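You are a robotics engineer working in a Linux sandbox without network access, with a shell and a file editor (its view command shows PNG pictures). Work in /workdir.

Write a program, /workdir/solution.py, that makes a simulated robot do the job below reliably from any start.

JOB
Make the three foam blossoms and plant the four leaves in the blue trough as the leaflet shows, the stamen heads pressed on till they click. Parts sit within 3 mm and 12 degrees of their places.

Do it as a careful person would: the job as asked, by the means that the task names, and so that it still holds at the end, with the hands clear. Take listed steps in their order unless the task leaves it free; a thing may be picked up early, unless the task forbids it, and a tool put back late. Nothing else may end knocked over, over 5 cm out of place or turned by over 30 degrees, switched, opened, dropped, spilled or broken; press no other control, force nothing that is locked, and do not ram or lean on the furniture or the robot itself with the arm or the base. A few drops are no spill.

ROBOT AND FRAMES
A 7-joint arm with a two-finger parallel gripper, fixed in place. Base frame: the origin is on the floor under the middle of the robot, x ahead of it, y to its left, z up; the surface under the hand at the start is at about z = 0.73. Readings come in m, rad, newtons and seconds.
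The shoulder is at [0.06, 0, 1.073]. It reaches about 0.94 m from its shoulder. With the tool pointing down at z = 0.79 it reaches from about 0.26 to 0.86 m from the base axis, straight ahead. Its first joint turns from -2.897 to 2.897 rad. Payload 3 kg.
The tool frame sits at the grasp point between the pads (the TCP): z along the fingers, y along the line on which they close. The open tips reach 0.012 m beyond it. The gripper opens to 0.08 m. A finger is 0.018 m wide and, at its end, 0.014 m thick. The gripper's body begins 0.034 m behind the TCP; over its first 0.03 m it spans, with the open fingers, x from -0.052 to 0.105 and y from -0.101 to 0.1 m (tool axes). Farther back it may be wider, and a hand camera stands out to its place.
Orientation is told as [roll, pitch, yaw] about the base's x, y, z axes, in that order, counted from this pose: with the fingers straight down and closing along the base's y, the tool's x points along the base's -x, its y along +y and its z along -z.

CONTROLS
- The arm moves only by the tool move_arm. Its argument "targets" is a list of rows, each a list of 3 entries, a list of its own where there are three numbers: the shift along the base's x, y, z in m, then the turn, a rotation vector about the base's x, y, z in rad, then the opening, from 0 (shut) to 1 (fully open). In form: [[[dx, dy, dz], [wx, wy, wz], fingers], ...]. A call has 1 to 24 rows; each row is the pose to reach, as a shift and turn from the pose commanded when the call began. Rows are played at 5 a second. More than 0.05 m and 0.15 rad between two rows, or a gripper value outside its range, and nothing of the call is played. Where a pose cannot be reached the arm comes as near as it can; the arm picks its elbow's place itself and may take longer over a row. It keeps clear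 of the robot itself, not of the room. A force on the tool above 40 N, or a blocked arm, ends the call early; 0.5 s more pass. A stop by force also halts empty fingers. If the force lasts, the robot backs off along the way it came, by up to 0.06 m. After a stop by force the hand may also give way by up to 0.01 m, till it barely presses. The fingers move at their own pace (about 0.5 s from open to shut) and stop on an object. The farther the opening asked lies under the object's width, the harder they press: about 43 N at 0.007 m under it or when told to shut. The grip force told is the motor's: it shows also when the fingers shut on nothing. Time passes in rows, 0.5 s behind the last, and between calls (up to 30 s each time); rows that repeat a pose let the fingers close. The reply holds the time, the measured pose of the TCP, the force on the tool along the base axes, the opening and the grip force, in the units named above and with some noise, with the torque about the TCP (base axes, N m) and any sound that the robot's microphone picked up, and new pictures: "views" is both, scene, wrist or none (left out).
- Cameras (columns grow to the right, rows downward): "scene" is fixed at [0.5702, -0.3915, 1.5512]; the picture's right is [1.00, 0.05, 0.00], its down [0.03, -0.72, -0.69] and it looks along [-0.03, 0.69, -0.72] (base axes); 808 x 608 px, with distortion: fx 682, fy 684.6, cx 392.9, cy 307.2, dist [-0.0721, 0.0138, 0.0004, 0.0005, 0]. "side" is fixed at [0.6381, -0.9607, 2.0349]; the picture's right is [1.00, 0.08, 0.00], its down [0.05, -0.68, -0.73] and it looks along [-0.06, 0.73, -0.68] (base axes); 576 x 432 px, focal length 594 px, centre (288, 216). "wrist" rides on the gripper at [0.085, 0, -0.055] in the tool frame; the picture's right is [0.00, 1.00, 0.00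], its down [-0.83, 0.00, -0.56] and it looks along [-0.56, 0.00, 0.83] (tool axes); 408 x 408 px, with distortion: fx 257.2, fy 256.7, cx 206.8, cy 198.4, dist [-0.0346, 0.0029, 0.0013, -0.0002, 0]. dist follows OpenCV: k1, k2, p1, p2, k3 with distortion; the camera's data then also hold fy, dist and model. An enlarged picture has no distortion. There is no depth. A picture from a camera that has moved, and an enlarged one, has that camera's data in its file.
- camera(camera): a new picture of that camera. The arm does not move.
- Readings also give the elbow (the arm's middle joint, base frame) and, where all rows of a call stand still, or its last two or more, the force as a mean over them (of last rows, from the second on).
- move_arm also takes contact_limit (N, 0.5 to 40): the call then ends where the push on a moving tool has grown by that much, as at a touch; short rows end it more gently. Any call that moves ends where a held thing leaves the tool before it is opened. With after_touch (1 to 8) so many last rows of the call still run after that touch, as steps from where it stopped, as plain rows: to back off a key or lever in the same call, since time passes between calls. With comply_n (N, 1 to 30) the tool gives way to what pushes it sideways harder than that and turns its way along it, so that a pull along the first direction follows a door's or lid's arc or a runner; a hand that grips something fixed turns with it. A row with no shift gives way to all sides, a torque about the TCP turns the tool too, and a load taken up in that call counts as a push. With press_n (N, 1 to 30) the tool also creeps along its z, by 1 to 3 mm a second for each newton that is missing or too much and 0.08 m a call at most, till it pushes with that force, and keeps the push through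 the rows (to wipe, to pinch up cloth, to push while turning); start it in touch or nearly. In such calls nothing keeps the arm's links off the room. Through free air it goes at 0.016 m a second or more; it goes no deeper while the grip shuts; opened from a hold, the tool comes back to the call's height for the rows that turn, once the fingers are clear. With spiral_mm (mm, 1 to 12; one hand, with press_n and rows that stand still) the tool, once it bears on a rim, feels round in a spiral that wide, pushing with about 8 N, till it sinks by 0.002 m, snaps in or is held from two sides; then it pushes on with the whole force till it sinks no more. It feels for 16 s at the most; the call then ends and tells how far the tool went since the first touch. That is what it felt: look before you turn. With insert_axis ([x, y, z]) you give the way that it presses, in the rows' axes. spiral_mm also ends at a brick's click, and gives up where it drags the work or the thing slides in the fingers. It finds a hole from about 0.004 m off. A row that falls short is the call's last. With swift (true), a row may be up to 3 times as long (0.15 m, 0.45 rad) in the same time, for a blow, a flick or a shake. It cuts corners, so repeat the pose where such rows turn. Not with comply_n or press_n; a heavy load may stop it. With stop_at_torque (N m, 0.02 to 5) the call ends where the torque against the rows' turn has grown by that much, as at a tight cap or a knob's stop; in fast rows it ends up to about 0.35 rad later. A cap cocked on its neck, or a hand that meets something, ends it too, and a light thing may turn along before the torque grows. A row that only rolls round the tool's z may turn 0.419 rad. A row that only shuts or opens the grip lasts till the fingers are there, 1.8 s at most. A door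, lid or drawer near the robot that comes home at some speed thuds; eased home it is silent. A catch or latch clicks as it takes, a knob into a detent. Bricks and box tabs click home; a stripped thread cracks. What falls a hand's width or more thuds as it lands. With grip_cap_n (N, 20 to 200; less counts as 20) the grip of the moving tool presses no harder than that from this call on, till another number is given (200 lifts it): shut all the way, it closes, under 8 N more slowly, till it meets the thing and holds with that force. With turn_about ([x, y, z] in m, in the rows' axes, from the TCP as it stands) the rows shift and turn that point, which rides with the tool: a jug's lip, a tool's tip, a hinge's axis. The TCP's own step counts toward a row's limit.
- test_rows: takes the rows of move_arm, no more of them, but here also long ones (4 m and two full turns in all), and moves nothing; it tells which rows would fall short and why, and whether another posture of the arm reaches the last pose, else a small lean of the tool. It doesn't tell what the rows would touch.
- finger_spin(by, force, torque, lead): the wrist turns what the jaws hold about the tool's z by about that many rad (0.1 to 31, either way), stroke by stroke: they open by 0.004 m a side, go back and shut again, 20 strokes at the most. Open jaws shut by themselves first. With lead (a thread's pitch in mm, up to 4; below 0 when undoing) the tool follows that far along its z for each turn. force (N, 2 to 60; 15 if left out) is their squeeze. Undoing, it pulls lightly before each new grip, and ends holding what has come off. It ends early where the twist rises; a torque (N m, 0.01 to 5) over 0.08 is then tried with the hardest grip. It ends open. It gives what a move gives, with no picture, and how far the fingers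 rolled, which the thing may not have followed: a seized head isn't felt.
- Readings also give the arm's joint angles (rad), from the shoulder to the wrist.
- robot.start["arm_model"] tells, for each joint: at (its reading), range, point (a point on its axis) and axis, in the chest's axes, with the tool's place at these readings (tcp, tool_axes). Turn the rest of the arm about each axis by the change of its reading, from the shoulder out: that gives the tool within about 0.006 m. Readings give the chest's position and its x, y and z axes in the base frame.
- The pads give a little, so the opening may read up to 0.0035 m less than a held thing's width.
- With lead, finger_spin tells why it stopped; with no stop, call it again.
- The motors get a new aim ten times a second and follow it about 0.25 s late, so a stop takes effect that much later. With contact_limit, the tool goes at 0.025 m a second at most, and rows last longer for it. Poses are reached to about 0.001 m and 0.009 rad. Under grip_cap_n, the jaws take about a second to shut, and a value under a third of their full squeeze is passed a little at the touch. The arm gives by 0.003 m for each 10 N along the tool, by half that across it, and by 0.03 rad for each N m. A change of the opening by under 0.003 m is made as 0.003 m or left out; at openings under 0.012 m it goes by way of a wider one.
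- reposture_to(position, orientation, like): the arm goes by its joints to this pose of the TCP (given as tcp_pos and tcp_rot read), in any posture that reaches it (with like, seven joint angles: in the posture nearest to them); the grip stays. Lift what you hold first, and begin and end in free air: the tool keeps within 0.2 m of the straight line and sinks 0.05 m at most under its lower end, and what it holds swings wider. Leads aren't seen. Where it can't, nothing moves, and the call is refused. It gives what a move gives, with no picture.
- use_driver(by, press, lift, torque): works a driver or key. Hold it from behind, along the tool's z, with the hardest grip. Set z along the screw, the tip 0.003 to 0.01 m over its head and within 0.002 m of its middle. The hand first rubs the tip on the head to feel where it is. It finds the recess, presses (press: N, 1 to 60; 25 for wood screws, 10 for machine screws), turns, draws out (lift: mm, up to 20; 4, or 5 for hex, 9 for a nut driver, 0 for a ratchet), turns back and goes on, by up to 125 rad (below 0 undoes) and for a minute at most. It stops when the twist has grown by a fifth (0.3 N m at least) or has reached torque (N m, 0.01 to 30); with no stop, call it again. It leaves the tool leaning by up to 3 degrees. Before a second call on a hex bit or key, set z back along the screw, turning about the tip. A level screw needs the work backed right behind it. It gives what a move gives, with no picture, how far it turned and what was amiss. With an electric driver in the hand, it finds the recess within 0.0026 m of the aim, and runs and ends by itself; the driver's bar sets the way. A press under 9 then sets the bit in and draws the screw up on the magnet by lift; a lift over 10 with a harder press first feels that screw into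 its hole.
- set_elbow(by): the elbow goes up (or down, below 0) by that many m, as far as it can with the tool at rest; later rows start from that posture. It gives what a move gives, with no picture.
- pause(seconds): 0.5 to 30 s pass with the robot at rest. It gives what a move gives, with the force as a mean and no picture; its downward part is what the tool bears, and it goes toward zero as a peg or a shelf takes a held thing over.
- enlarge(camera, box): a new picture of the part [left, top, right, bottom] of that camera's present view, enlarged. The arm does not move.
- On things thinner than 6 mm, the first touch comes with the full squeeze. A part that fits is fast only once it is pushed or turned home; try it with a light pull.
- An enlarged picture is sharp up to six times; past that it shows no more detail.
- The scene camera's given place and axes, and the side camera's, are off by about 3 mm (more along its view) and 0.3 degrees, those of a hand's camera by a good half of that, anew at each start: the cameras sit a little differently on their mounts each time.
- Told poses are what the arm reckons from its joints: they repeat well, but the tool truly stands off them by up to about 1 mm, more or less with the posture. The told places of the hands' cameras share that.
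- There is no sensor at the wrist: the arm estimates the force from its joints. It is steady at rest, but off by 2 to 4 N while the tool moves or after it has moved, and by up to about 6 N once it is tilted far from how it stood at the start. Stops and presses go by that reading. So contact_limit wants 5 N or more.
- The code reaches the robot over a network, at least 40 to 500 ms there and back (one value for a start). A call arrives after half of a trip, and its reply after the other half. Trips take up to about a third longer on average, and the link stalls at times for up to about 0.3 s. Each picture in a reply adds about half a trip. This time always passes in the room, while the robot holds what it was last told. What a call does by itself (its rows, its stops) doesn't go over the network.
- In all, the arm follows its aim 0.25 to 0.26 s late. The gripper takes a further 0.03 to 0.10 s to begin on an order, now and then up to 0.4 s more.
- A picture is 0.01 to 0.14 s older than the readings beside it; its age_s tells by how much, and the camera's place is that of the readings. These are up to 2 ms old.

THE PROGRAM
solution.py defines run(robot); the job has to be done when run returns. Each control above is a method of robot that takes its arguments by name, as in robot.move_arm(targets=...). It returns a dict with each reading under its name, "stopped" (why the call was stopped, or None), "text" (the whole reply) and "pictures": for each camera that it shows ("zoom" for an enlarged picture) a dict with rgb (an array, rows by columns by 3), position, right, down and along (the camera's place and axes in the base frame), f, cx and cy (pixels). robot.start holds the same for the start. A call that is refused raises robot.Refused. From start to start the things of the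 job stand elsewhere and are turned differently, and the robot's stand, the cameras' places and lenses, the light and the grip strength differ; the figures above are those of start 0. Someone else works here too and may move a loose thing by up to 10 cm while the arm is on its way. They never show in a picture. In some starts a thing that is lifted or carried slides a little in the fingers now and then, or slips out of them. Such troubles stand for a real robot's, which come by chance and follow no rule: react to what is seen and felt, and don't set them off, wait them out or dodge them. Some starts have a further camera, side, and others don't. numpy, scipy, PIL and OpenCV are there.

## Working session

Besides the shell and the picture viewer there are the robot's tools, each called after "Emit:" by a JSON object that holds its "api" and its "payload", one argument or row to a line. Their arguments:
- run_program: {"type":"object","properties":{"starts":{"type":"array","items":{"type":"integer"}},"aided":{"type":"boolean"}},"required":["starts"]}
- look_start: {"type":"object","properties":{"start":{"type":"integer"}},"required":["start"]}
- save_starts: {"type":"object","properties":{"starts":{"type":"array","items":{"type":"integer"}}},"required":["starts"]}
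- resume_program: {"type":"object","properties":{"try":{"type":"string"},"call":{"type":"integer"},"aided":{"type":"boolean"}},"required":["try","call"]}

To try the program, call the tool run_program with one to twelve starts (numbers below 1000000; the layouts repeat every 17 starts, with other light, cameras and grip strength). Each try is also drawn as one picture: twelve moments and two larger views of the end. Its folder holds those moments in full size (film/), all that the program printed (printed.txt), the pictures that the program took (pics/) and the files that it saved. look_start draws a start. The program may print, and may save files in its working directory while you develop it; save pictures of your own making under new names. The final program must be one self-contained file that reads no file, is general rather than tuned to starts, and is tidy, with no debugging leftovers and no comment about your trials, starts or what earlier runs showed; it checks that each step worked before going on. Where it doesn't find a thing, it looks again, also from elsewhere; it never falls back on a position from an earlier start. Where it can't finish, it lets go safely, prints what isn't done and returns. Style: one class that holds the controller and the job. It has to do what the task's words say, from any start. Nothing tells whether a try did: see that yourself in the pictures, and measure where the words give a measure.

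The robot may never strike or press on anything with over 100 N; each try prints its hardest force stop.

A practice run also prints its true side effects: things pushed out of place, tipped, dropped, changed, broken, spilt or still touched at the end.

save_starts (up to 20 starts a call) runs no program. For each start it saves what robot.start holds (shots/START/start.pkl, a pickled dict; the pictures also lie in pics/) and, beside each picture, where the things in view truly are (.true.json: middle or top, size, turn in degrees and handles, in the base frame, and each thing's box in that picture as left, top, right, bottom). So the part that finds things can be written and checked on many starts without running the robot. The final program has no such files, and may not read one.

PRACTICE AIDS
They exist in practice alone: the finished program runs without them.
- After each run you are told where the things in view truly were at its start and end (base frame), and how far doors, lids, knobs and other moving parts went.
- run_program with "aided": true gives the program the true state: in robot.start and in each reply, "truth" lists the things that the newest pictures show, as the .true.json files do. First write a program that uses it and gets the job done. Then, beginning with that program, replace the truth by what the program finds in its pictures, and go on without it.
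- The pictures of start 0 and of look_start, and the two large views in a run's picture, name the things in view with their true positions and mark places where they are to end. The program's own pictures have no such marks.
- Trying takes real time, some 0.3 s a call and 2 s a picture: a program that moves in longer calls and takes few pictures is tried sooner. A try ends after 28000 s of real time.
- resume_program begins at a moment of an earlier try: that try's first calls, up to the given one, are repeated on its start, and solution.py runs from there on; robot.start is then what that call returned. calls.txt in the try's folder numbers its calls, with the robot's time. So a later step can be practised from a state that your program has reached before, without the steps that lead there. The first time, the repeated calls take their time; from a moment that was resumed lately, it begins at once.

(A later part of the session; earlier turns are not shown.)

```bash
cd /workdir; cat src/i_search.py src/q_job.py src/z_run.py
```

```text
# ---------------------------------------------------------------- finding parts, however they lie

COLOURS = dict(calyx="green", leaf="green", large="white", medium="yellow", head="yellow", small="orange")
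SOCKETS = cKDTree(np.array(HOLES + RACK_HOLES) * MM)
SYMMETRY = dict(calyx=72, large=72, medium=72, small=72, leaf=360, head=1)


def make_part(kind, T, sure, merit=0.0):
    return Record(kind=kind, pose=T, sure=sure, merit=merit)


def part_points(part, T=None):
    return apply(part.pose if T is None else T, MODELS[part.kind].hull)


def middle_of(part):
    return apply(part.pose, MODELS[part.kind].middle)


def over_trough(part):
    return box_gap(middle_of(part) * [1, 1, 0], TROUGH) <= 0


def grain_at(view, point):
    """The width of a pixel at the point."""
    return np.linalg.norm(point - view.eye[:3, 3]) / view.focal[0]


def opened(mask, radius):
    return cv2.morphologyEx(mask.astype(np.uint8), cv2.MORPH_OPEN, disc(radius)) > 0


def grown(mask, radius):
    return cv2.dilate(mask.astype(np.uint8), disc(radius)) > 0


def colour_patches(view, mask, grain):
    """Where the mask clearly has the colour of one or another kind of part."""
    red, blue = tints(view).transpose(2, 0, 1)
    green, pale = (red < -0.12) & (blue < -0.2), blue > -0.58
    patches = dict(green=(green, 1), white=(~green & (blue > -0.7) & (view.rgb[..., 1] > 90), 7),
                   yellow=(~green & ~pale & (red < 0.35), 2.5), orange=(~pale & (red >= 0.33), 3.5))
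    return {colour: opened(mask & patch, radius * MM / grain) for colour, (patch, radius) in patches.items()}


def all_orientations(kind):
    count = 110
    height, round_about = 1 - 2 * np.arange(count) / (count - 0.99), 2.39996 * np.arange(count)
    tips = np.column_stack([np.cos(round_about), np.sin(round_about), 0 * height]) * np.arccos(height)[:, None]
    spins = np.linspace(0, SYMMETRY[kind], SYMMETRY[kind] // 20 + 1, endpoint=False)
    return (np.array([turn(tip) for tip in tips])[:, None] @ np.array([spin(a) for a in spins])).reshape(-1, 4, 4)


def settle(model, poses, shadows, scale):
    """One step that draws each pose into the shadows' room and out to their outlines, and its cost before that."""
    points, every = carried(poses, model.hull), np.arange(len(poses))[:, None]
    spots, pulls, weights = [], [], []
    for view, way_in, outline, grain in ((each.view, each.way_in, each.outline, each.grain) for each in shadows):
        uv = pixels(view, points).astype(np.float32)
        nearest = (np.sum(uv ** 2, 2)[:, None] - 2 * outline @ uv.transpose(0, 2, 1)).argmin(2)
        way_out = outline - uv[every, nearest]
        way_out *= np.maximum(0, 1 - 1.2 * MM / (grain * np.linalg.norm(way_out, axis=2, keepdims=True) + 1e-9))
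        for spot, way in ((points, sample(way_in, uv)), (points[every, nearest], way_out)):
            spots.append(spot)
            pulls.append(way @ view.eye[:3, :2].T * grain)
            weights.append(np.full(spot.shape[1], (2 if spot is points else 1) / spot.shape[1] / len(shadows)))
    gaps = np.where(SOCKETS.query(points[..., :2])[0] < 5 * MM, 1, room_gap(points))
    spots = np.hstack(spots + [points[every, gaps.argmin(1)[:, None]]])
    pulls = np.hstack(pulls + [-gaps.min(1)[:, None, None] * UP])
    weights = np.concatenate(weights + [[0.1]])
    length, middles = np.linalg.norm(pulls, axis=2), carried(poses, model.middle[None])
    rows = np.concatenate([unit(pulls), np.cross(spots - middles, unit(pulls)) / 0.015], 2)
    trust = (rows * (weights / (1 + (length / scale) ** 2) ** 2)[..., None]).transpose(0, 2, 1)
    step = np.linalg.solve(trust @ rows + 0.015 * np.eye(6), trust @ length[..., None])[..., 0]
    moved = poses.copy()
    moved[:, :3, :3] = Rotation.from_rotvec(step[:, 3:] / 0.015).as_matrix() @ poses[:, :3, :3]
    moved[:, :3, 3] = middles[:, 0] + step[:, :3] - moved[:, :3, :3] @ model.middle
    return moved, np.minimum(length, scale) @ weights / scale


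def tilt_and_twist(kind, A, B):
    """The angles between two poses of a part, leaving out turns that make no difference."""
    between = inverse(A) @ B
    twist = np.degrees(np.arctan2(between[1, 0] - between[0, 1], between[0, 0] + between[1, 1]))
    return angle(A[:3, 2], B[:3, 2]), abs(wrapped(twist, SYMMETRY[kind]))


def likely_poses(kind, poses, shadows):
    """The few different poses, reached from the given ones, that match the shadows best."""
    for count, scale in zip(np.geomspace(len(poses), 120, 14).astype(int), np.geomspace(0.01, 0.002, 14)):
        poses, cost = settle(MODELS[kind], poses[:count], shadows, scale)
        poses, cost = poses[cost.argsort()], np.sort(cost)
    chosen = []
    for T in poses[cost < 1.4 * cost[0] + 0.08]:
        if len(chosen) < 8 and all(max(tilt_and_twist(kind, T, S)) > 15 or distance(T, S) > 0.006 for S in chosen):
            chosen.append(T)
    return chosen


def shadow(sight, blob):
    """The sight with a blob, points on its outline, and the way into the room from each pixel."""
    way_in = distance_transform_edt(~sight.room, return_distances=False, return_indices=True) - np.indices(blob.shape)
    way_in[:, [0, -1]], way_in[:, :, [0, -1]] = 0, 0
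    outline = np.argwhere(blob & grown(~blob, 1))[:, ::-1].astype(np.float32)
    return Record(**vars(sight), blob=blob, outline=spread_out(outline, 50),
                  way_in=np.dstack(way_in[::-1]).astype(np.float32))


def head_sense(T, view):
    """Above nil if the head's top is the redder end, as its anthers are."""
    red = tints(view)[..., 0]
    foot, top = [sample(red, pixels(view, apply(T, [(x * MM, y * MM, z * MM) for x in (-3, 0, 3) for y in (-3, 0, 3)])))
                 for z in (4, 21)]
    return float(np.clip(np.median(top) - np.median(foot), -0.15, 0.15))


def judged(kind, fit, shadows):
    """The fit as a part, with how much of the blobs it explains (mm squared) and whether it can be trusted."""
    covered = spilt = sense = 0.0
    for each in shadows:
        area = silhouette(each.view, MODELS[kind], fit.pose) * (each.grain / MM) ** 2 / len(shadows)
        covered, spilt = covered + area[each.blob].sum(), spilt + area[~each.room].sum()
        sense += 1.5 * head_sense(fit.pose, each.view) / len(shadows) if kind == "head" else 0
    sense += 0.05 * fit.pose[2, 2] * (kind in LAYERS)
    return make_part(kind, fit.pose, spilt < 0.25 * covered and fit.fit > 0.62,
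                     (covered - 1.5 * spilt) * (0.2 + fit.fit + sense))


def blobs_of(mask, grain):
    """The mask's separate patches, without specks, the largest first."""
    mask = opened(mask, 0.8 * MM / grain)
    _, labels, stats, _ = cv2.connectedComponentsWithStats(grown(mask, 3 * MM / grain).astype(np.uint8))
    blobs = [(labels == k) & mask for k in np.argsort(-stats[1:, 4]) + 1]
    return [blob for blob in blobs if blob.sum() * (grain / MM) ** 2 > 90]


def coloured_blobs(sight, colour):
    """The blobs not yet explained that hold this colour, less what has another."""
    foreign = np.any([patch for other, patch in sight.patches.items() if other != colour], 0) & ~sight.patches[colour]
    blobs = blobs_of(sight.left & ~grown(foreign, 1.5 * MM / sight.grain), sight.grain)
    return [blob for blob in blobs if np.sum(blob & sight.patches[colour]) * (sight.grain / MM) ** 2 > 35]


def blob_heights(colour, blob, sights):
    """Where a blob of the last sight may lie: on what is under it, or where the others show the same colour."""
    view, uv = sights[-1].view, np.argwhere(blob)[::5, ::-1]
    on_soil = support_height(at_height(view, uv.mean(0), 0.008)) == 0
    heights = np.r_[0.008 + (0 if on_soil else MAT[2, 1]), np.arange(-0.04, 0.09, 0.004)]
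    shares = np.zeros(len(heights))
    for sight in sights[:-1]:
        alike = np.pad(grown(sight.left & sight.patches[colour], 2 * MM / sight.grain)[1:-1, 1:-1], 1).astype(np.float32)
        shares += [sample(alike, pixels(sight.view, at_height(view, uv, z))).mean() for z in heights]
    best = shares.argmax()
    return heights[[0, best]] if shares[best] > shares[0] + 0.15 and abs(heights[best] - heights[0]) > 0.01 else heights[:1]


def explain(colour, blob, height, sights, random):
    """The part of that colour which best explains a blob of the last sight, and what the others show there."""
    view, uv = sights[-1].view, np.argwhere(blob)[:, ::-1]
    spots = at_height(view, uv, height)
    point, kinds = spots.mean(0), [kind for kind in COLOURS if COLOURS[kind] == colour]
    if np.any(grown(blob, 2) & sights[-1].cut) and np.abs(uv - view.centre).max(1).min() > view.size[0] / 6:
        return make_part(kinds[-1], pose(point - MODELS[kinds[-1]].middle), False)
    shadows = [shadow(sights[-1], blob)]
    for sight in sights[:-1]:
        there = np.zeros_like(blob)
        there[tuple(np.clip(pixels(sight.view, spots), 0, sight.view.size - 1).astype(int).T[::-1])] = True
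        same = [other for other in coloured_blobs(sight, colour) if np.any(other & grown(there, 4 * MM / sight.grain))]
        if same:
            shadows.append(shadow(sight, np.any(same, 0)))
    parts = []
    for kind in kinds:
        poses = all_orientations(kind)
        poses = np.resize(poses, (max(600, len(poses)), 4, 4))
        aside = (random.choice(spots, len(poses)) - point) * random.random((len(poses), 1)) ** 2
        poses[:, :3, 3] = point + aside - poses[:, :3, :3] @ MODELS[kind].hull.mean(0)
        for T in likely_poses(kind, poses, shadows):
            fit = refine(MODELS[kind], T, [each.view for each in shadows], shift=1.5 * len(shadows), tilt=8, twist=8)
            parts.append(judged(kind, fit, shadows))
    return max(parts, key=lambda part: part.merit)


def make_sight(view, known):
    """A view sorted into what is left to explain, its colours, and the room within which a part may lie.
    Where a known part is, only another colour tells of something in front of it."""
    view, grain = behind(view, known), grain_at(view, at_height(view, view.centre, MAT[2, 1]))
    mask, blind = foreground(view)
    shown = np.array([""] + [COLOURS.get(part.kind, "green") for part in known])[view.owner]
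    strange = [patch & ~grown(shown == colour, 2 * MM / grain) for colour, patch in colour_patches(view, mask, grain).items()]
    blind |= grown(view.owner > 0, 1.5 * MM / grain) & ~np.any(strange, 0)
    mask = opened(mask & ~blind, 0.7 * MM / grain)
    room = blind | mask | ~grown(~grown(mask, 3 * MM / grain), 3 * MM / grain)
    cut = np.pad(hand_mask(view)[1:-1, 1:-1], 1, constant_values=True)
    return Record(view=view, grain=grain, left=mask, room=room, cut=cut, patches=colour_patches(view, mask, grain))


def parts_in(views, known, random):
    """The parts, other than the known ones, that the last view shows."""
    sights, parts = [make_sight(view, known) for view in views], []
    last = sights[-1]
    for _ in range(20):
        blobs = [(colour, blob) for colour in last.patches for blob in coloured_blobs(last, colour)]
        if not blobs:
            break
        colour, blob = max(blobs, key=lambda entry: entry[1].sum())
        part = max((explain(colour, blob, height, sights, random) for height in blob_heights(colour, blob, sights)),
                   key=lambda part: (part.sure, part.merit))
        parts.append(part)
        for sight in sights if part.sure else []:
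            sight.left &= ~grown(silhouette(sight.view, MODELS[part.kind], part.pose), 2.5 * MM / sight.grain)
        if np.sum(last.left & blob) > 0.85 * blob.sum():
            last.left &= ~blob
    return parts


def bristly(view, point):
    """How finely patterned the picture is about each pixel, as the brush of a stamen head near the point would be."""
    scale, light = MM / grain_at(view, point), np.log(view.lab[..., 0] + 5)
    fine = np.abs(cv2.GaussianBlur(light, (0, 0), 0.25 * scale) - cv2.GaussianBlur(light, (0, 0), 0.7 * scale))
    fine = cv2.morphologyEx(cv2.GaussianBlur(fine, (0, 0), 0.7 * scale), cv2.MORPH_OPEN, disc(3.5 * scale))
    return cv2.GaussianBlur(fine * (tints(view)[..., 1] < -0.3), (0, 0), 2 * scale)


def heads_in_blossom(views, centre):
    """The stamen head, if any, that lies in a blossom, where its pattern sets it off but not its colours."""
    spots = centre + np.mgrid[-32:33:2, -32:33:2, 0:35:2].reshape(3, -1).T * MM
    pattern = np.min([sample(bristly(view, centre), pixels(view, spots)) for view in views], 0)
    if pattern.max() < 0.05:
        return []
    poses = all_orientations("head")
    poses[:, :3, 3] = spots[pattern.argmax()] - poses[:, :3, 2] * 19 * MM
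    fits = sorted((refine(MODELS["head"], T, views, (4, 2.5, 1.5, 0.8), shift=3, tilt=12) for T in poses), key=lambda fit: -fit.fit)
    best = max((refine(MODELS["head"], fit.pose, views, FINE_REACHES[1:], shift=2, tilt=8) for fit in fits[:12]),
               key=lambda fit: fit.fit + np.mean([head_sense(fit.pose, view) for view in views]))
    return [make_part("head", best.pose, best.fit > 0.56, np.inf)]


def merged(old, new):
    """Both lists of parts, without the doubtful ones that another part accounts for."""
    parts = []
    for part in sorted(new + old, key=lambda part: (not part.sure, -part.merit)):
        alike = [other for other in parts if COLOURS[other.kind] == COLOURS[part.kind]]
        if all(np.linalg.norm((part_points(other) - middle_of(part))[:, :2], axis=1).min() > 0.012 if not part.sure else
               np.linalg.norm(middle_of(other) - middle_of(part)) > 0.009 for other in alike):
            parts.append(part)
    return parts

    # ------------------------------------------------------------ planning

    def free_spots(self, near):
        """A few clear places on the mat, away from all that is tall, and in easy reach."""
        spots = np.array([(x, y, MAT[2, 1]) for x in np.arange(-0.37, 0.34, 0.02) for y in np.arange(-0.14, 0.09, 0.02)])
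        spots, points = spots[support_height(spots) == MAT[2, 1]], np.concatenate([EDGES, self.things()])
        low, tall = [cKDTree(some[:, :2]).query(spots[:, :2])[0] for some in (points, points[points[:, 2] > -0.01])]
        reach = np.linalg.norm((spots - self.arm.points[0])[:, :2], axis=1)
        cost = (np.maximum(0, 0.05 - low) * 100 + np.maximum(0, 0.11 - tall) * 40 + np.maximum(0.08, np.abs(reach - 0.58)) * 12
                + np.linalg.norm(spots - near, axis=1))
        best = []
        for _ in range(3):
            best.append(spots[cost.argmin()])
            cost += np.linalg.norm(spots - best[-1], axis=1) < 0.07
        return best

    def targets(self, slot, part):
        """The poses in which the part might be let go: in its place, or where it can be taken better."""
        others = cKDTree(np.concatenate([self.fixed_points(), self.loose_points(part)]))
        aside = part.rests + (stand_targets(self.trough) if part.kind == "leaf" else [])
        aside = [target for target in aside if others.query(part_points(part, target.pose))[0].min() > 0.008]
        end_on = part is self.held and part.kind == "head" and sight_angle(inverse(part.in_hand)) < SIDE_ON - 10
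        return aside + (home_targets(slot, self.trough) if slot.name and not end_on else [])

    def reach_costs(self, tools):
        """Postures for the poses, and their costs; the hand must also get away from there, upwards and backwards."""
        postures, cost = self.best_postures(tools, self.things())
        for away in (shifted(tools, UP * 0.045), backed_off(tools)):
            after, reached = solve(self.arm, away, postures, 10)
            cost += np.where(reached & (np.abs(after - postures).max(1) < 0.6), strain(self.arm, after) / 2, np.inf)
        return postures, cost

    def best_placing(self, part, grasps, targets):
        """The cheapest pair of a grasp and a target, with the arm's postures for taking and for setting down."""
        count, best, held = len(grasps.cost), Record(cost=np.inf), part is self.held
        table = Record(poses=np.array([each.pose for each in targets]), stands=np.array([each.role == "stand" for each in targets]))
        cost = np.add.outer([target.cost for target in targets], grasps.cost).ravel()
        for first in range(0, len(cost), 20000):
            pairs = np.arange(first, min(first + 20000, len(cost)))
            tools, lifts = pairings(table, grasps, pairs)
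            cost[pairs] += lean_cost(self.arm, tools) + np.where(lifts < (12 if held else 10.5) * MM, 0.04 * (lifts / MM) ** 2, np.inf)
        order, fixed, loose = np.flatnonzero(np.isfinite(cost)), self.fixed_points(), self.loose_points(part)
        first, taking = np.tile(self.posture, (count, 1)), np.full(count, 0 if held else np.nan)
        for batch in np.array_split(order[np.argsort(cost[order])], len(order) // 150 + 1):
            if not len(batch) or cost[batch[0]] > best.cost - 0.8:
                break
            batch = batch[~np.isinf(taking[batch % count])]
            cost[batch] += crowding_cost(pairings(table, grasps, batch)[0], grasps.spread[batch % count], fixed, loose)
            batch = batch[np.argsort(cost[batch])[:min(50, np.sum(cost[batch] < best.cost))]]
            if not len(batch):
                continue
            new = np.unique(batch[np.isnan(taking[batch % count])] % count)
            if len(new):
                first[new], taking[new] = self.reach_costs(part.pose @ grasps.tools[new])
            tools, lifts = pairings(table, grasps, batch)
            last, setting = self.reach_costs(tools)
            total = cost[batch] + taking[batch % count] + setting
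            if total.min() < best.cost:
                k = total.argmin()
                target, grasp = Record(**vars(targets[batch[k] // count])), batch[k] % count
                target.pose, target.rise = shifted(target.pose, target.way * lifts[k]), target.rise - lifts[k]
                best = Record(cost=total[k], grasp=chosen(grasps, grasp), target=target, first=first[grasp], last=last[k])
        return best if best.cost < np.inf else None

    def possible(self, part, grasps):
        """Those of the grasps for which there is room; one that would catch another part too is a last resort."""
        place = shifted(part.pose, UP * np.clip(-room_gap(apply(part.pose, MODELS[part.kind].vertices)).min(), -MM, MM))
        grasps, loose = rated(grasps, lean_cost(self.arm, place @ grasps.tools)), self.loose_points(part)
        grasps = rated(grasps, crowding_cost(place @ grasps.tools, grasps.spread, self.fixed_points(), loose))
        near = loose[np.linalg.norm(loose - middle_of(part), axis=1) < 0.045]
        penalty = 8 if self.setbacks(part) > 2 else np.inf
        return rated(grasps, np.where(between_pads(place @ grasps.tools, grasps.spread, near), penalty, 0))

    def plan(self, part, slot):
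        """The grasp that takes the part farthest towards its place. After setbacks, chance has a say."""
        part.rests = rest_targets(part, self.free_spots(middle_of(part)))
        targets, whim = self.targets(slot, part), self.random.normal(size=(3, 3)) * min(1.2, 0.4 * self.setbacks(part))
        grasps = self.possible(part, GRASPS[part.kind])
        placing = self.best_placing(part, rated(grasps, np.sum(grasps.tools[:, :3, :3] * whim, (1, 2))), targets)
        for grasps in makeshift_grasps(part) if not placing else []:
            grasps = self.possible(part, grasps)
            grasps = rated(grasps, np.sum(grasps.tools[:, :3, :3] * whim, (1, 2)))
            if part.kind == "leaf":
                grasps = clear_of("leaf", grasps)
            placing = self.best_placing(part, chosen(grasps, np.argsort(grasps.cost)[:600]),
                                        [target for target in targets if target.role == "rest"])
            if placing:
                break
        if not placing:
            raise Trouble(f"no way to take the {NAMES[part.kind]}")
        return placing

    def setbacks(self, part):
        return sum(np.linalg.norm(point - middle_of(part)) < 0.03 for point in self.awkward)


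def run(robot):
    Florist(robot).build()
```

```bash
cd /workdir; cat src/j_grasp.py; cat dbg.py; cat t1.py; cat ev.sh seg.sh
```

```text
# ---------------------------------------------------------------- ways to hold the parts (mm and degrees)

PAD, SIGHT_TO_PADS, SIDE_ON = box_corners(FINGER[0])[:, ::2], unit([-85, 0, 63]), 50


def pinches(sides, leans, pasts, lows):
    """Tool poses in a part's frame that close across its axis, each with the camera on either hand: coming from a
    side, leaning so far off the axis, the pads reaching so far past the axis and so low along it."""
    side, lean, past, low = [a.ravel() for a in np.meshgrid(sides, leans, pasts, lows)]
    tools, rounds = np.tile(np.eye(4), (2, len(side), 1, 1))
    tools[:, :3, :3] = Rotation.from_rotvec(np.outer(np.radians(lean), [0, 1, 0])).as_matrix() @ POINTING_DOWN[:3, :3]
    tools[:, :3:2, 3] = np.column_stack([-past, low]) * MM - (tools[:, :3:2, :3:2] @ PAD.T).min(2)
    rounds[:, :3, :3] = Rotation.from_rotvec(np.outer(np.radians(side), UP)).as_matrix()
    return np.concatenate([rounds @ tools, rounds @ tools @ spin(180)])


def grasp_set(tools, cost, width, grip, spread):
    """Grasps of a place that wide, with the opening that holds it and the one with which the hand comes and goes."""
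    return [Record(tools=tools, cost=cost + np.zeros(len(tools)), width=width * MM, grip=grip * MM, spread=spread * MM,
                   askew=np.eye(4))]


def shank_grasps(span, width, grip, spread, lows):
    """Grasps of a round shank between two heights; the more of it lies on the pads, the better."""
    tools = pinches(0, range(0, 181, 10), (2.2, 3.4, 4.8, 8), lows)
    axis = carried(inverse(tools), np.outer(np.arange(*span, 0.5) * MM, UP))
    axis[..., 1] = 7 * MM
    covered = (np.clip(-box_gap(axis, FINGER[0]) / (4 * MM), 0, 1) ** 2).sum(1) / 2
    tools, cost = tools[covered > 0.7], 5 / (0.7 + covered[covered > 0.7])
    return [grasp_set(spin(side) @ tools, cost, width, grip, spread)[0] for side in range(0, 360, 10)]


def stalk_grasps():
    """Grasps of the leaf's shank with which the fingers keep off the blade even as they sink into the foam."""
    grasps = joined(shank_grasps((0, 17), 12, 0, 21, (-17, -14, -11, -9.6, -8.4, -7.2, -5, -3, 1, 3, 6)))
    points = mesh([blade("leaf")], 1).points
    root = points[np.abs(points[:, 0] - 7.5 * MM) < 2.6 * MM]
    gaps = [points_gap(tools, 6.3 * MM, 0.012, root) for tools in np.array_split(grasps.tools, 50)]
    return [chosen(grasps, np.concatenate(gaps) > 0)]


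def sight_angle(tools):
    """How far the camera looks off the axis of a stamen head that is gripped so; it must see it from the side
    to tell how it leans."""
    return np.degrees(np.arccos(np.abs(tools[..., 2, :3] @ SIGHT_TO_PADS)))


def brush_grasps(least):
    """Grasps of the stamen head's brush with which the camera looks at least so far off its axis."""
    grasps = joined(shank_grasps((11, 23), 17, 0, 25, (0, 3, 6, 9, 11)))
    aside = sight_angle(grasps.tools)
    return rated(grasps, np.where(aside > least, (np.maximum(0, 60 - aside) / 25) ** 2, np.inf))


def blade_grasps():
    """Grasps of the leaf by the faces of its blade, from all round."""
    tools = [pose(np.array([radius, 0, height]) * MM) @ turn([0, -np.radians(slope), 0]) @ spin(side)
             @ turn([np.pi / 2, 0, 0]) @ pose(UP * (past * MM - PAD_TIP)) @ spin(flip)
             for radius, height, slope in ((17, 19, 23), (27, 22.5, 16), (37, 24.5, 8)) for side in range(0, 360, 10)
             for past in (-2, 2) for flip in (0, 180)]
    return grasp_set(np.array(tools), 1, 1.5, 0, 16)


def rough_grasps(points, T):
    """Pinches at any slant with the widest of a part's points on the pads: good enough to move it where there is room."""
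    turns = np.array([spin(yaw) @ POINTING_DOWN @ turn([roll, pitch, 0]) for yaw in range(0, 360, 10)
                      for roll in np.linspace(-0.36, 0.36, 7) for pitch in np.linspace(-0.75, 0.75, 11)])
    tools = inverse(pose(axes=T[:3, :3])) @ turns
    local = points @ tools[:, :3, :3]
    ends = [np.average(local, 1, np.exp(side * local[..., 1:2] / (0.4 * MM)) * np.ones(3)) for side in (-1, 1)]
    span, middle = np.abs(ends[1] - ends[0]) / MM, (ends[0] + ends[1]) / 2
    skew, grasps = np.hypot(span[:, 0], span[:, 2]) / span[:, 1], []
    for aside in (-6, -3, 0, 3, 6):
        for past in (1.5, 2.5, 4, 6):
            margin = np.minimum(PAD_HALF / MM - abs(aside) - span[:, 0] / 2, past - span[:, 2] / 2)
            good = (margin > 0) & (skew < 0.5)
            placed = tools[good]
            placed[:, :3, 3] = np.einsum("nij,nj->ni", placed[:, :3, :3], middle[good] + [aside * MM, 0, past * MM - PAD_TIP])
            width = span[good, 1] + 0.8
            grasps += grasp_set(placed, 4 * skew[good] + 3 / (1 + margin[good]), width, 0.86 * width, width + 6)
    return joined(grasps)


def slanted(grasps, rolls, yaws):
    """The grasps with the pads set askew and the fingers opened just enough: the part comes into line as they close."""
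    pivot, skewed = pose(UP * 0.008), []
    for roll, yaw in [(roll, yaw) for roll in rolls for yaw in yaws]:
        width = grasps.width + 0.016 * np.hypot(roll, yaw) ** 1.3 * np.where(grasps.width < 3 * MM, 1.8, 1)
        askew = pivot @ turn([roll, 0, yaw]) @ inverse(pivot)
        skewed.append(Record(tools=grasps.tools @ askew, askew=askew, grip=grasps.grip, width=width, spread=width + 6 * MM,
                             cost=grasps.cost + 1 + 3 * np.hypot(roll, yaw)))
    return joined(skewed)


def makeshift_grasps(part):
    """Sets of grasps, each less sure than the last, for a part that is hard to get at."""
    if part.kind == "head":
        yield brush_grasps(20)
    if part.kind != "leaf":
        yield rough_grasps(MODELS[part.kind].hull, part.pose)
        return
    yield slanted(GRASPS["leaf"], (-0.4, 0, 0.4), (-0.4, 0, 0.4))
    yield slanted(joined(blade_grasps()), np.linspace(-0.5, 0.5, 11), np.linspace(-0.8, 0.8, 9))
    points = mesh([blade("leaf")], 1).points
    yield joined([rough_grasps(spread_out(points[np.abs(points[:, 0] - radius * MM) < 4 * MM], 40), part.pose)
                  for radius in (17, 23, 29, 36)])


def rim_grasps(side, low, width, grip, aside=0.0):
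    """Grasps of a layer by its rim: upright, and, for one that lies on its face, from its back."""
    grasps = []
    for lean, height in [(lean, low - lean / 12) for lean in (0, 9, 18, 27)] + [(180, -5), (168, -7), (156, -8)]:
        past = (PAD_HALF * abs(np.cos(np.radians(lean))) + 0.006 * np.sin(np.radians(lean))) / MM
        tools = np.concatenate([pinches(np.arange(5) * 72 + side + half, lean, past + sign * aside, height + up)
                                for half, sign in ((0, -1), (180, 1)) for up in (0, 1.5)])
        for roll in (0, -9, 9):
            cost = (min(lean, 180 - lean) / 22) ** 2 + abs(roll) / 8 + 0.1 * (tools[:, 2, 3] - tools[:, 2, 3].min()) / MM
            grasps += grasp_set(tools @ pose(UP * 0.005) @ turn([np.radians(roll), 0, 0]) @ pose(UP * -0.005), cost,
                                width, grip, 1.05 * width + 10)
    return grasps


def joined(grasps):
    return Record(**{name: np.concatenate([np.resize(getattr(each, name), (len(each.tools), *shape)) for each in grasps])
                     for name, shape in dict(tools=(4, 4), askew=(4, 4), cost=(), width=(), grip=(), spread=()).items()})


def chosen(grasps, index):
    return Record(**{name: values[index] for name, values in vars(grasps).items()})


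def rated(grasps, cost):
    """The grasps with a further cost, less those for which it is endless."""
    return chosen(Record(**{**vars(grasps), "cost": grasps.cost + cost}), np.isfinite(cost))


def clear_of(kind, grasps):
    """Those grasps with which the fingers keep off the rest of the part as they come and as they close."""
    points, gaps = spread_out(MODELS[kind].points, 200), [[]]
    for first in range(0, len(grasps.cost), 500):
        some = chosen(grasps, slice(first, first + 500))
        closed = np.maximum(some.width + 2 * MM, 5.5 * MM)
        gaps.append(np.min([points_gap(some.tools @ pose(UP * -back), some.spread if back else closed, some.spread, points)
                            for back in (0, 0.012, 0.024)], 0))
    gap = np.concatenate(gaps)
    return rated(grasps, np.where(gap > 0, np.maximum(0, 1 - gap / MM), np.inf))


GRASPS = dict(
    calyx=joined(rim_grasps(0, 3.2, 32.6, 30.1, 1)), large=joined(rim_grasps(90, 4, 56.5, 47)),
    medium=joined(rim_grasps(90, 6, 47, 39)), small=joined(rim_grasps(90, 7, 38.3, 33.2)),
    leaf=clear_of("leaf", joined(stalk_grasps() + blade_grasps())),
    head=brush_grasps(SIDE_ON))


# Poses with the open fingers on either side of a planted leaf's blade.
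FORKS = clear_of("leaf", joined(grasp_set(pinches(0, range(-15, 76, 15), -18, 15), 0, 27.2, 38, 38)))
FORK_PLAY = np.degrees((38 - 27.2) / 2 / 27)


def pinch_point(kind, seat):
    """The point of a part, seated so in the fingers, about which it may swivel."""
    if kind == "leaf":
        return inverse(seat)[:3, 3]
    points = MODELS[kind].hull
    return np.mean([np.average(points, 0, np.exp(side * apply(seat, points)[:, 1] / MM)) for side in (-1, 1)], 0)


def without_holes(view, trough):
    """The view with the trough's holes blanked out, as their rims would pass for the end of a leaf's pin."""
    depth = view.depth.copy()
    for hole in HOLES:
        rim = apply(trough, [np.r_[hole, 0] * MM + 6.5 * MM * bearing(degrees) for degrees in range(0, 360, 30)])
        if in_picture(view, pixels(view, rim)).any():
            cv2.fillConvexPoly(depth, pixels(view, rim).astype(np.int32), 0)
    return Record(**{**vars(view), "depth": depth})


def held_fit(kind, seat, view, squash, measured):
    """Fits a part in the fingers, which may have slid down or swivelled from its seat there. The picture tells little
    of its distance, so that is left to the seat of a head or calyx, and to the measured seat of a leaf."""
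    leaf, axes, pivot = kind == "leaf", view.tool[:3, :3], pinch_point(kind, seat)
    pinch = dict(twist=6, pivot=pivot, axis=axes[:, 1], squash=squash, squash_doubt=0.1 * squash + 1e-5)
    ways = dict(leaf=dict(shift=2), calyx=dict(shift=(0.1, 1, 1), axes=axes),
                head=dict(shift=(1.2, 1.2, 0.15), reaches=FINE_REACHES)).get(kind, dict(shift=(1.2, 1.2, 0.8)))
    best, good = Record(fit=-1), dict(leaf=0.86, calyx=0.86, head=0.7).get(kind, 0.78)
    if leaf and measured:
        fit = refine(MODELS[kind], view.tool @ seat, [view], shift=(0.4, 1, 0.4), axes=axes, tilt=2, **pinch)
        best = Record(pose=fit.pose, fit=fit.fit + 0.03, seat=inverse(view.tool) @ fit.pose)
    for drop, tip in [(drop, tip) for drop in (0, 3, 6, 10, -3) for tip in (0, -0.15, 0.15, -0.3, 0.3, -0.47, 0.47)]:
        if best.fit > good:
            break
        guess = nudged(view.tool @ seat, np.r_[-UP * drop * MM, axes[:, 1] * tip], pivot)
        fit = Record(pose=guess)
        for _ in range(1 + leaf):
            fit = refine(MODELS[kind], fit.pose, [view], tilt=6, **pinch, **ways)
        if fit.fit > best.fit + (0.01 if leaf else 0.05):
            best = Record(pose=fit.pose, fit=fit.fit, seat=inverse(view.tool) @ (fit.pose if leaf else guess))
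    return best


def lean_cost(arm, tools):
    """A first, quick rating of the tool's poses: upright is best; out of reach or in the table won't do."""
    cost, index = np.full(len(tools), np.inf), np.flatnonzero((tools[:, 2, 2] < 0) & within_reach(arm, tools))
    ends = carried(tools[index], np.array([(-PAD_HALF, 0, PAD_TIP), (PAD_HALF, 0, PAD_TIP), (0.1, 0, -0.05)]))
    index = index[room_gap(ends).min(1) > 0]
    cost[index] = (np.degrees(np.arccos(np.minimum(-tools[index, 2, 2], 1))) / 60) ** 2
    return cost


def backed_off(tools, share=1.0):
    """The poses drawn back along the fingers: twice as far if these lie low, as then a leaf's blade may rest on them."""
    out = np.array(tools)
    out[..., :3, 3] -= out[..., :3, 2] * share * APPROACH * (1 + (out[..., 2:3, 2] > -0.5))
    return out


def swung(T, point, degrees):
    """T turned about the upright through the point."""
    return pose(point) @ spin(degrees) @ pose(-point) @ T


def between_pads(tools, spread, points):
    """Whether the fingers would catch one of the points as they close, at each pose."""
    local = (points - tools[:, None, :3, 3]) @ tools[:, :3, :3]
    return np.any((np.abs(local[..., 1]) < spread[:, None] / 2) & (box_gap(local * [1, 0, 1], FINGER[0]) < MM), 1)


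def crowding_cost(tools, spread, fixed, loose):
    """Rates the room that the open hand has at the poses, and on its way out along the fingers."""
    cost = np.zeros(len(tools))
    for share, wanted in ((0, 0.5), (0.17, 2.5), (0.5, 4), (1, 6)):
        left = np.flatnonzero(np.isfinite(cost))
        for index in np.array_split(left, len(left) // 2000 + 1):
            out = backed_off(tools[index], share)
            gap, brush = hand_gap(out, spread[index], fixed) / MM, nearby_gap(out, spread[index], loose) / MM
            cost[index] += np.where((gap > 0.3) & (brush > -5),
                                    np.maximum(0, 1 - gap / wanted) + np.maximum(0, 1 - brush / 3) ** 2, np.inf)
    return cost


# ---------------------------------------------------------------- where the parts go

APPROACH, HOVER, HEAD_HEIGHT = 35 * MM, 9 * MM, 24.7 * MM
LANE = boxes((-150, 150, 50, 160, -60, 100))[0]
# Where to try for a hole or a pin, one after another: along the camera's sight and across it.
TRIES = np.array([(0, 0), (1, 0), (-1.1, 0), (0.3, 1.1), (0.3, -1.1), (2.1, 0), (-2.1, 0)]) * MM
# The share of the tolerances that a part may use when it is put in, and before it is worth taking out again.
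AT_FIRST, AT_LAST = 0.75, 0.96
SEATS = dict(calyx=0, large=11.9, medium=18.5, small=25.3, head=32.5)
# How high over its seat a part may be let go (mm), the best first.
RELEASES = dict(leaf=(0,), calyx=(1.5, 4, 7), large=(3, 6, 9), medium=(3, 6, 9), small=(3, 6, 8), head=(1.6,))
# How a part may be laid down, and what that costs. A layer let go on its edge drops on its back.
RESTS = dict(leaf=[(turn([side * np.radians(tilt), 0, 0]) @ spin(side * roll), cost) for side in (-1, 1)
                   for tilt, roll, cost in ((90, 20, 0), (90, 5, 2), (110, 10, 3), (130, 10, 4), (65, 15, 3))],
             head=[(turn([0, 1.48, 0]) @ spin(roll), 0) for roll in range(0, 360, 20)],
             **dict.fromkeys(LAYERS, [(np.eye(4), 0)] + [(turn([0, tilt, 0]) @ spin(roll), 2 + 2 * tilt)
                                                         for tilt in (0.9, 1.25, 1.5) for roll in range(0, 72, 18)]))


def make_slots():
    """The places of all parts, in the leaflet's order. The left leaf is the last, as its hole is the best stand."""
    slots = [Record(kind="leaf", name=f"leaf {k + 1}", mouth=0.0, below=None,
                    pose=pose(np.r_[HOLES[k], 0] * MM) @ spin(LEAF_HEADINGS[k])) for k in (3, 2, 1, 0)]
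    for kind in SEATS:
        for k, (x, y, z) in enumerate(STEMS):
            slots.append(Record(kind=kind, name=f"{NAMES[kind]} of blossom {k + 1}", mouth=(z + PIN_LENGTH) * MM,
                                pose=pose(np.array([x, y, z + SEATS[kind]]) * MM) @ spin(LAYER_HEADINGS.get(kind, 0)),
                                below=slots[-len(STEMS)] if kind != "calyx" else None))
    return slots


def anywhere(part):
    """A slot that stands for any free place on the mat."""
    return Record(kind=part.kind, name=None, pose=part.pose, below=None)


def make_target(T, cost, role, mouth):
    """A pose in which to let a part go, the way out from there, and how far along it the part comes to the mouth."""
    return Record(pose=T, cost=cost, role=role, rise=max(0.0, mouth - T[2, 3]), way=UP if role == "rest" else T[:3, 2])


def is_at(kind, T, place, share):
    """Whether a part keeps within that share of the tolerances; a stamen head may still be waiting to be pressed on."""
    return distance(T, place) < (3 * share + (kind == "head")) * MM and np.hypot(*tilt_and_twist(kind, T, place)) < 12 * share


def home_targets(slot, trough):
    mouth = slot.mouth + (LEAF_PIN if slot.kind == "leaf" else 0)
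    return [make_target(shifted(trough @ slot.pose, UP * height * MM) @ spin(yaw), 0.4 * k, "home", mouth)
            for k, height in enumerate(RELEASES[slot.kind]) for yaw in range(0, 360, max(20, SYMMETRY[slot.kind]))]


def stand_targets(trough):
    """A leaf stuck into a hole, if need be leaning; best turned so that it can be taken again from above."""
    targets, above = [], pinches(180, 0, 3.6, 6)
    for place in (pose(np.r_[hole, 0] * MM) @ spin(yaw) for hole in HOLES for yaw in range(0, 360, 20)):
        cramped = hand_gap(place @ above, 0.021, STEM_POINTS).max() < 3 * MM
        targets += [make_target(trough @ place @ turn(bearing(side * 110 + 90) * np.radians(tilt)),
                                2 + 3 * cramped + (tilt / 10) ** 2, "stand", LEAF_PIN)
                    for tilt, side in [(0, 1)] + [(tilt, side) for tilt in (5, 9, 12, 16) for side in (-1, 1)]]
    return targets


def pairings(targets, grasps, pairs):
    """For numbered pairs of a target and a grasp: the tool's poses, and how far a leaf must stay out of a stand
    for the pads to clear the soil."""
    target, grasp = np.divmod(pairs, len(grasps.cost))
    tools = targets.poses[target] @ grasps.tools[grasp]
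    lowest = tools[:, 2, 3] + PAD_TIP * tools[:, 2, 2] - np.abs(tools[:, 2, :2]) @ [PAD_HALF, 0.017]
    lifts = np.maximum(0.5 * MM, MM - lowest) * targets.stands[target]
    tools[:, :3, 3] += lifts[:, None] * targets.poses[target, :3, 2]
    return tools, lifts


def rest_targets(part, spots):
    """The part laid down at the spots, in a handy way or else as it lies now."""
    targets = []
    for rest, cost in RESTS[part.kind] + [(pose(axes=part.pose[:3, :3]), 6)]:
        points = apply(rest, MODELS[part.kind].hull)
        resting = shifted(rest, -np.r_[points[:, :2].mean(0), points[:, 2].min()])
        targets += [make_target(pose(spot + UP * drop * MM) @ spin(yaw) @ resting, 15 + cost + 0.3 * k + drop / 2, "rest", -1)
                    for k, spot in enumerate(spots) for yaw in range(0, 360, 60) for drop in (1.2, 5)]
    return targets


import pickle,sys,time,traceback,os
np.set_printoptions(precision=4,suppress=True,linewidth=170)
cv2.setNumThreads(1)
_log=open('log.txt','w'); _t0=time.time(); _n=[0]; _last={}
def log(*a): print(*a,file=_log,flush=True)
def desc(T): return 'xyz%s yaw%.1f tilt%.1f'%(np.round(T[:3,3]/MM,1),heading(T[:3,0]),angle(T[:3,2],UP))
def pack(v):
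    d=dict(vars(v)); d.pop('lab'); d.pop('owner',0); d['depth0']=cv2.imencode('.png',np.minimum(d.pop('depth')*1e4,65000).astype(np.uint16))[1]; d['rgb']=cv2.imencode('.png',v.rgb)[1]; return d
def show(view,items,text=''):
    im=view.rgb[...,::-1].copy()
    for k,(m,T) in enumerate(items):
        for u in contour(view,m,T)[1]: cv2.circle(im,tuple(np.round(u*8).astype(int).tolist()),4,[(0,0,255),(255,0,255),(255,128,0)][k%3],-1,cv2.LINE_AA,3)
    _n[0]+=1; cv2.putText(im,'%d %s'%(_n[0],text),(2,16),0,.6,(255,255,255),2); cv2.imwrite('d%03d.jpg'%_n[0],im); pickle.dump((pack(view),[T for m,T in items]),open('d%03d.pkl'%_n[0],'wb')); return 'd%03d'%_n[0]
def state(f):
    r=f.reply; return '#%d t%.0f tcp%s ln%.0f w%.1f g%.1f F%s'%(f.robot.n,r['time_s'],np.round(f.tool[:3,3]/MM,1),angle(f.tool[:3,2],-UP),r['grip_width']/MM,r['finger_force'],np.round(f.world[:3,:3].T@r['wrist_force'],1))
def wrap(name,after=None,before=None,failed=None):
    old=getattr(Florist,name)
    def new(self,*a,**k):
        t=time.process_time()
        if before: before(self,*a,**k)
        try: r=old(self,*a,**k)
        except Trouble as e:
            if not hasattr(e,'seen'): e.seen=1; log('  !!',name,e,'|',state(self),failed(self,*a) if failed else '')
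            raise
        if after: after(self,r,time.process_time()-t,*a,**k)
        return r
    setattr(Florist,name,new)
_refine=refine
def refine(*a,**k):
    r=_refine(*a,**k); F=_last.setdefault('fits',[]); F.append(Record(**vars(r),model=a[0],views=a[2])); del F[:-60]; return r
def _snap(f,r,*a,**k): _last['view']=r
wrap('snap',_snap)
def lastfits(kind):
    F=[f for f in _last.get('fits',[]) if f.model is MODELS[kind]]; return [f for f in F if f.views[-1].rgb is F[-1].views[-1].rgb]
def bestfit(kind='trough'): return max(lastfits(kind),key=lambda f:f.fit,default=Record(fit=0,pose=np.eye(4),squash=0,views=[_last['view']]))
def showbest(kind,text):
    b=bestfit(kind); return 'fit%.2f n%d sq%.2f '%(b.fit,len(lastfits(kind)),b.squash)+' '.join(show(v,[(MODELS[kind],squashed(b.pose,v.tool[:3,1],b.squash)),(MODELS['trough'],v.screens[1][0])],text) for v in b.views)
wrap('plan',lambda f,r,t,part,slot: log(' plan %.1fs'%t,desc(part.pose),'->',r.target.role,desc(r.target.pose),'c%.1f'%r.cost,'G',np.round(r.grasp.tools[:3,3]/MM,1),'th%.0f ln%.0f w%.0f'%(angle(r.grasp.tools[:3,2],-UP),angle((part.pose@r.grasp.tools)[:3,2],-UP),r.grasp.width/MM)),failed=lambda f,p,s:desc(p.pose))
def _held(f,r,t,**k):
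    p=f.held; log('  held moved%.1f'%(r/MM),np.round(p.in_hand[:3,3]/MM,1),desc(p.pose),showbest(p.kind,'held'),state(f))
wrap('study_held',_held,failed=lambda f:showbest(f.held.kind,'held?'))
wrap('take',failed=lambda f,p,pl:showbest(p.kind,'take?'))
def _sort(f,r,t,views,point,radius):
    L=[p for p in f.loose if in_picture(views[-1],pixels(views[-1],middle_of(p)))]
    if radius==0: [show(v,[(MODELS[p.kind],p.pose) for p in L if p.sure],'look') for v in views]; return
    log(' look%d %.1fs'%(len(views),t),np.round(point/MM),' '.join('%s%s%s'%(p.kind,'' if p.sure else '?',np.round(middle_of(p)[:2]/MM).astype(int)) for p in L),[show(v,[(MODELS[p.kind],p.pose) for p in L if p.sure],'look') for v in views])
wrap('sort_out',_sort)
wrap('survey',lambda f,r,t,*a: log('survey',{k:sum(p.kind==k and p.sure for p in f.loose) for k in COLOURS},'clues',sum(not p.sure for p in f.loose)))
wrap('find_leaflet',lambda f,r,t,v: log('leaflet',f.leaflet[0]/MM))
wrap('hover',lambda f,r,t,*a: log('  hover',r.role,desc(r.pose)))
wrap('lower',lambda f,r,t,T: log('  lower',r,state(f)))
wrap('press',lambda f,r,t,*a: log('  press',f.clicks,state(f)))
wrap('review',before=lambda f,slot: log(' review',slot.name,'#%d'%f.robot.n))
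wrap('go'); wrap('put'); wrap('carry'); wrap('look')
wrap('sits_well',lambda f,r,t,p,slot,*a: log('  SITS' if r else '  !! sits badly','d%.1f a%.1f/%.1f'%(distance(p.pose,f.trough@slot.pose)/MM,*tilt_and_twist(p.kind,p.pose,f.trough@slot.pose)),desc(p.pose),showbest(p.kind,'sits')))
wrap('pick_out',before=lambda f,slot: (log('== %s cpu%.0f real%.0f'%(slot.name,time.process_time(),time.time()-_t0),state(f)),save(f)))
wrap('recover',lambda f,r,t: log('  recovered',state(f)))
wrap('travel')
wrap('wipe_off',lambda f,r,t,*a: log('  wiped',showbest('calyx','wipe'),state(f)) if distance(f.tool,_last['from'])>.002 else 0,before=lambda f,p:_last.update({'from':f.tool}))
wrap('turn_leaf',lambda f,r,t,p,d: log('  turned',r,'%.1f'%d,state(f)))
wrap('tamp',lambda f,r,t,*a: log('  tamped',state(f)))
wrap('grip',lambda f,r,t,*a: log('  grip',state(f)))
wrap('lift',lambda f,r,t: log('  lifted aside',np.round((f.tool[:2,3]-_last['from'][:2,3])/MM)) if np.linalg.norm(f.tool[:2,3]-_last['from'][:2,3])>.005 else 0,before=lambda f:_last.update({'from':f.tool}))
wrap('slack',lambda f,r,t,*a: log('  slack',np.round(r/MM,1),'fit%.2f'%bestfit().fit) if r is not None else log('  NO SLACK',np.round(bestfit().pose[:3,3]/MM,1),showbest('trough','slack')))
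wrap('follow_trough',lambda f,r,t: log('  TROUGH',desc(f.trough)))
CAP=2800
class Counted:
    def __init__(s,robot,n=0,start=None): s.r,s.n,s.Refused=robot,n,robot.Refused; s.start=start or robot.start
    def __getattr__(s,name):
        def call(**k):
            s.n+=1
            if s.n>CAP: raise Missing('call cap')
            try: r=getattr(s.r,name)(**k)
            except s.Refused as e: log('    REFUSED',s.n,name,e,'from',np.array(getattr(s,'q',[])),'to',np.array(k.get('like',[])),np.array(k.get('position',[]))); raise
            if 'joint angles' in r: s.q=r['joint angles']
            if 'heard' in r['text']: log('    SOUND',s.n,[l for l in r['text'].split('\n') if 'heard' in l])
            if r.get('stopped'): log('    stop',s.n,r['stopped'][:90])
            return r
        return call
def save(f):
    d={k:v for k,v in vars(f).items() if k not in('robot','lens')}; d['reply']=None
    pickle.dump(d,open('s%04d.pkl'%f.robot.n,'wb'))
def restore(robot,run,n):
    st=pickle.load(open('/workdir/runs/%s/start.pkl'%run,'rb'))
    f=Florist(Counted(robot,n,st)); vars(f).update(pickle.load(open('/workdir/runs/%s/s%04d.pkl'%(run,n),'rb'))); f.note(f.robot.pause(seconds=.5)); pickle.dump(st,open('start.pkl','wb')); return f
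def fresh(robot):
    st=dict(robot.start); st['pictures']={'wrist':st['pictures']['wrist'],'scene':None}; pickle.dump(st,open('start.pkl','wb')); return Florist(Counted(robot))
def carry_on(f,kinds=("leaf","lane",*LAYERS,"head","leaf")):
    try:
        for kind in kinds: f.clear_lane() if kind=="lane" else f.complete(kind)
    except (Trouble,Missing) as e: log('GAVE UP',e); print('GAVE UP',e)
    globals()['CAP']=1e9; f.step(.04)
    log('END',len(f.planted),state(f)); print('planted',len(f.planted))
def run(robot):
    f=fresh(robot); f.find_trough(); f.survey(); carry_on(f)
# events per slot: ev.sh RUN
python3 - "$@" <<'P'
import sys,re
for run in sys.argv[1:]:
    out=[];cur=None;rev=False
    for l in open('runs/%s/log.txt'%run):
        if l.startswith('=='):
            n=re.sub(r' cpu.*','',l[3:].strip()); n=n.replace(' petal layer','').replace(' of blossom ','').replace('stamen ','').replace(' ',''); rev=False
            if n!=cur: out.append(' '+n[:2]+n[-1]+'#'+re.search(r'#(\d+)',l)[1]+':'); cur=n
            else: out.append(',')
        elif l.startswith(' review'): rev=True
        elif l.startswith(' plan'): out.append({'home':'H','stand':'S','rest':'R'}[re.search(r'-> (\w+)',l)[1]])
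        elif 'hover' in l and '!!' not in l: out.append(l.split()[1][0])
        elif 'lower False' in l: out.append('m')
        elif l.startswith('  press'): out.append('P')
        elif l.startswith('  turned'): out.append('<%s%s>'%('' if 'True' in l else 'NO',l.split()[2]))
        elif l.startswith('  tamped'): out.append('<tamp>')
        elif l.startswith('  lifted'): out.append('^')
        elif 'limit at 40' in l: out.append('[40N]')
        elif l.startswith('  wiped'): out.append('<wipe>')
        elif 'snap' in l: out.append('!')
        elif 'SITS' in l:
            d,t,w=map(float,re.search(r'd([\d.]+) a([\d.]+)/([\d.]+)',l).groups())
            out.append(('.' if rev else '=')+('%.1f/%.0f/%.0f'%(d,t,w) if d>2 or t>7.5 or w>4 else ''))
        elif 'sits badly' in l: out.append('(%sbad '%('rev ' if rev else '')+re.search(r' d([\d.]+ a[\d.]+/\d+)',l)[1]+')')
        elif '!!' in l: out.append('['+re.sub(r'the (leaf|calyx|stamen head|\w+ petal layer)','',' '.join(l.split('|')[0].split()[2:])).strip()[:16]+']')
        elif 'TROUGH' in l: out.append('T')
        elif 'thud' in l: out.append('*')
        elif 'REFUSED' in l: out.append('?')
        elif l.startswith('survey'): out.append('V')
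        elif l.startswith('GAVE') or l.startswith('END'): out.append(' '+l.strip()[:14])
    s=''.join(out); s=re.sub(r' \w+#\d+:Hh=(P!|!P)?(?=[ .])',lambda m:' +',s)
    print(run,s)
P
# seg.sh RUN fromcall nlines
awk -v n=$2 '{ if (!on && $1=="==" && match($0,/#[0-9]+/) && substr($0,RSTART+1,RLENGTH-1)+0>=n) on=1; if (on) print }' runs/$1/log.txt | grep -v '^ look\|^  hover\|^  recovered' | sed -e 's/ cpu[0-9]* real[0-9]*//; s/  */ /g; s/\[ /[/g; s/stopped in row//; s/; the commanded.*//; s/the force on the tool changed by as much as was asked/touch/; s/ t[0-9]* tcp\[[^]]*\]//; s/ sq-*0.00//' | head -${3:-40} | cut -c1-170
```

```bash
cd /workdir; sed -n '200,212p' runs/043_start55/calls.txt | cut -c1-420; grep -n -B8 -A14 'limit at 40' runs/043_start55/log.txt | cut -c1-260; grep -c 'held thing' runs/043*/log.txt; grep -h 'stop ' runs/04[23]*/log.txt | sed 's/stop [0-9]* //; s/row [0-9]*//' | cut -c1-90 | sort | uniq -c | sort -rn | head -20
```

```text
200 311.4 s move_arm
201 313.2 s move_arm
202 313.5 s enlarge
203 317.6 s reposture_to
204 319.9 s reposture_to
205 322.0 s reposture_to
206 323.8 s reposture_to
207 325.4 s move_arm
208 327.5 s move_arm
209 329.1 s reposture_to
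210 330.9 s reposture_to
211 332.6 s reposture_to
212 333.7 s reposture_to
24-  SITS d0.5 a4.8/1.4 xyz[125.1 -30.2   0.4] yaw-36.4 tilt4.8 fit0.98 n6 sq-0.00 d022
25-== leaf 3 cpu48 real299 #175 t271 tcp[114.4 -23.7  49.7] ln10 w20.7 g0.1 F[-0.4 -1.5 -0.9]
26- look2 2.8s [245. 140. -29.] leaf[245 141] ['d023', 'd024']
27- plan 0.4s xyz[222.1 146.9 -39.3] yaw-3.7 tilt72.8 -> stand xyz[-124.1  -30.2   10.2] yaw99.9 tilt5.0 c9.9 G [3.4 9.4 4. ] th60 ln13 w12
28-  grip #198 t308 tcp[222.5 147.  -29.3] ln13 w6.3 g26.8 F[ 1.8 -0.8  1.3]
29-  held moved3.8 [ 1.2 -0.   7.6] xyz[222.  147.4   8.7] yaw-6.2 tilt79.0 fit0.87 n60 sq0.45 d025 #202 t313 tcp[222.2 146.5  16.4] ln13 w6.1 g26.7 F[ 1.9  0.4 -0.4]
30-    SOUND 205 ['heard: thud']
31-    stop 205 the held thing left the tool; the commanded pose is now the measured one
32:    stop 206 the force on the tool passed its limit at 40 N (the readings are from after the stop); the
33-  !! travel the arm was stopped on its way | #206 t324 tcp[-131.6  -27.8   45.8] ln67 w0.8 g0.0 F[ 2.3 -0.2 -1.5] 
34- look1 0.2s [245. 140. -40.] head[243  29] ['d026']
35-survey {'calyx': 2, 'leaf': 1, 'large': 3, 'medium': 3, 'head': 2, 'small': 3} clues 4
36-  recovered #252 t400 tcp[390.1  69.3 141.5] ln35 w30.7 g0.1 F[ 0.5 -1.5 -0.1]
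37-== leaf 3 cpu71 real401 #252 t400 tcp[390.1  69.3 141.5] ln35 w30.7 g0.1 F[ 0.5 -1.5 -0.1]
38- look2 4.1s [-87.  13.   8.] leaf[-102   -2] calyx[-91  94] ['d038', 'd039']
39- plan 3.4s xyz[-118.   -20.5   20.8] yaw49.2 tilt171.9 -> rest xyz[ 286.5 -124.4  -27.3] yaw120.0 tilt90.0 c20.4 G [-0.  -6.8 -0.9] th120 ln60 w12
40-  grip #276 t445 tcp[-122.6  -16.    24. ] ln60 w6.1 g25.0 F[ 1.3 -2.7  5.3]
41-  held moved1.8 [ 0.1 -0.   7.2] xyz[-117.3  -19.9   65.7] yaw46.5 tilt171.2 fit0.80 n60 sq0.42 d040 #280 t450 tcp[-122.3  -16.4   69.4] ln60 w6.0 g24.3 F[-1.1 -1.3 -0.8]
42-  held moved2.2 [ 1.7 -0.   6.6] xyz[ 257.7 -133.3  -18.3] yaw0.1 tilt87.8 fit0.86 n5 sq0.40 d041 #287 t464 tcp[ 257.1 -135.5  -11.9] ln33 w6.0 g24.9 F[-1.7 -1.1  1.6]
43-    stop 288 the held thing left the tool; the commanded pose is now the measured one
44-  !! study_held the leaf is not in the fingers | #291 t470 tcp[ 256.9 -133.5  -11.3] ln31 w0.0 g0.1 F[ 2.1 -0.6  1.2] fit0.86 n5 sq0.40 d042
45- look1 4.5s [ 282. -127.  -40.] leaf[ 282 -121] leaf[ 255 -200] leaf[ 313 -209] head[ 391 -115] head?[380 -13] ['d043']
46-  recovered #299 t481 tcp[262.3 -92.4 136.6] ln34 w31.0 g0.1 F[ 0.8 -0.4  0.7]
runs/043_start54/log.txt:9
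runs/043_start55/log.txt:15
runs/043_start56/log.txt:8
runs/043_start57/log.txt:15
runs/043_start58/log.txt:13
runs/043_start59/log.txt:8
runs/043_start60/log.txt:9
runs/043_start62/log.txt:16
runs/043_start64/log.txt:10
runs/043_start66/log.txt:12
    109     stopped in : the held thing left the tool; the commanded pose is now the measured one
     41     stopped in : the force on the tool changed by as much as was asked; the commanded pos
      6     the held thing left the tool; the commanded pose is now the measured one
      1     the force on the tool passed its limit at 40 N (the readings are from after the stop);
```

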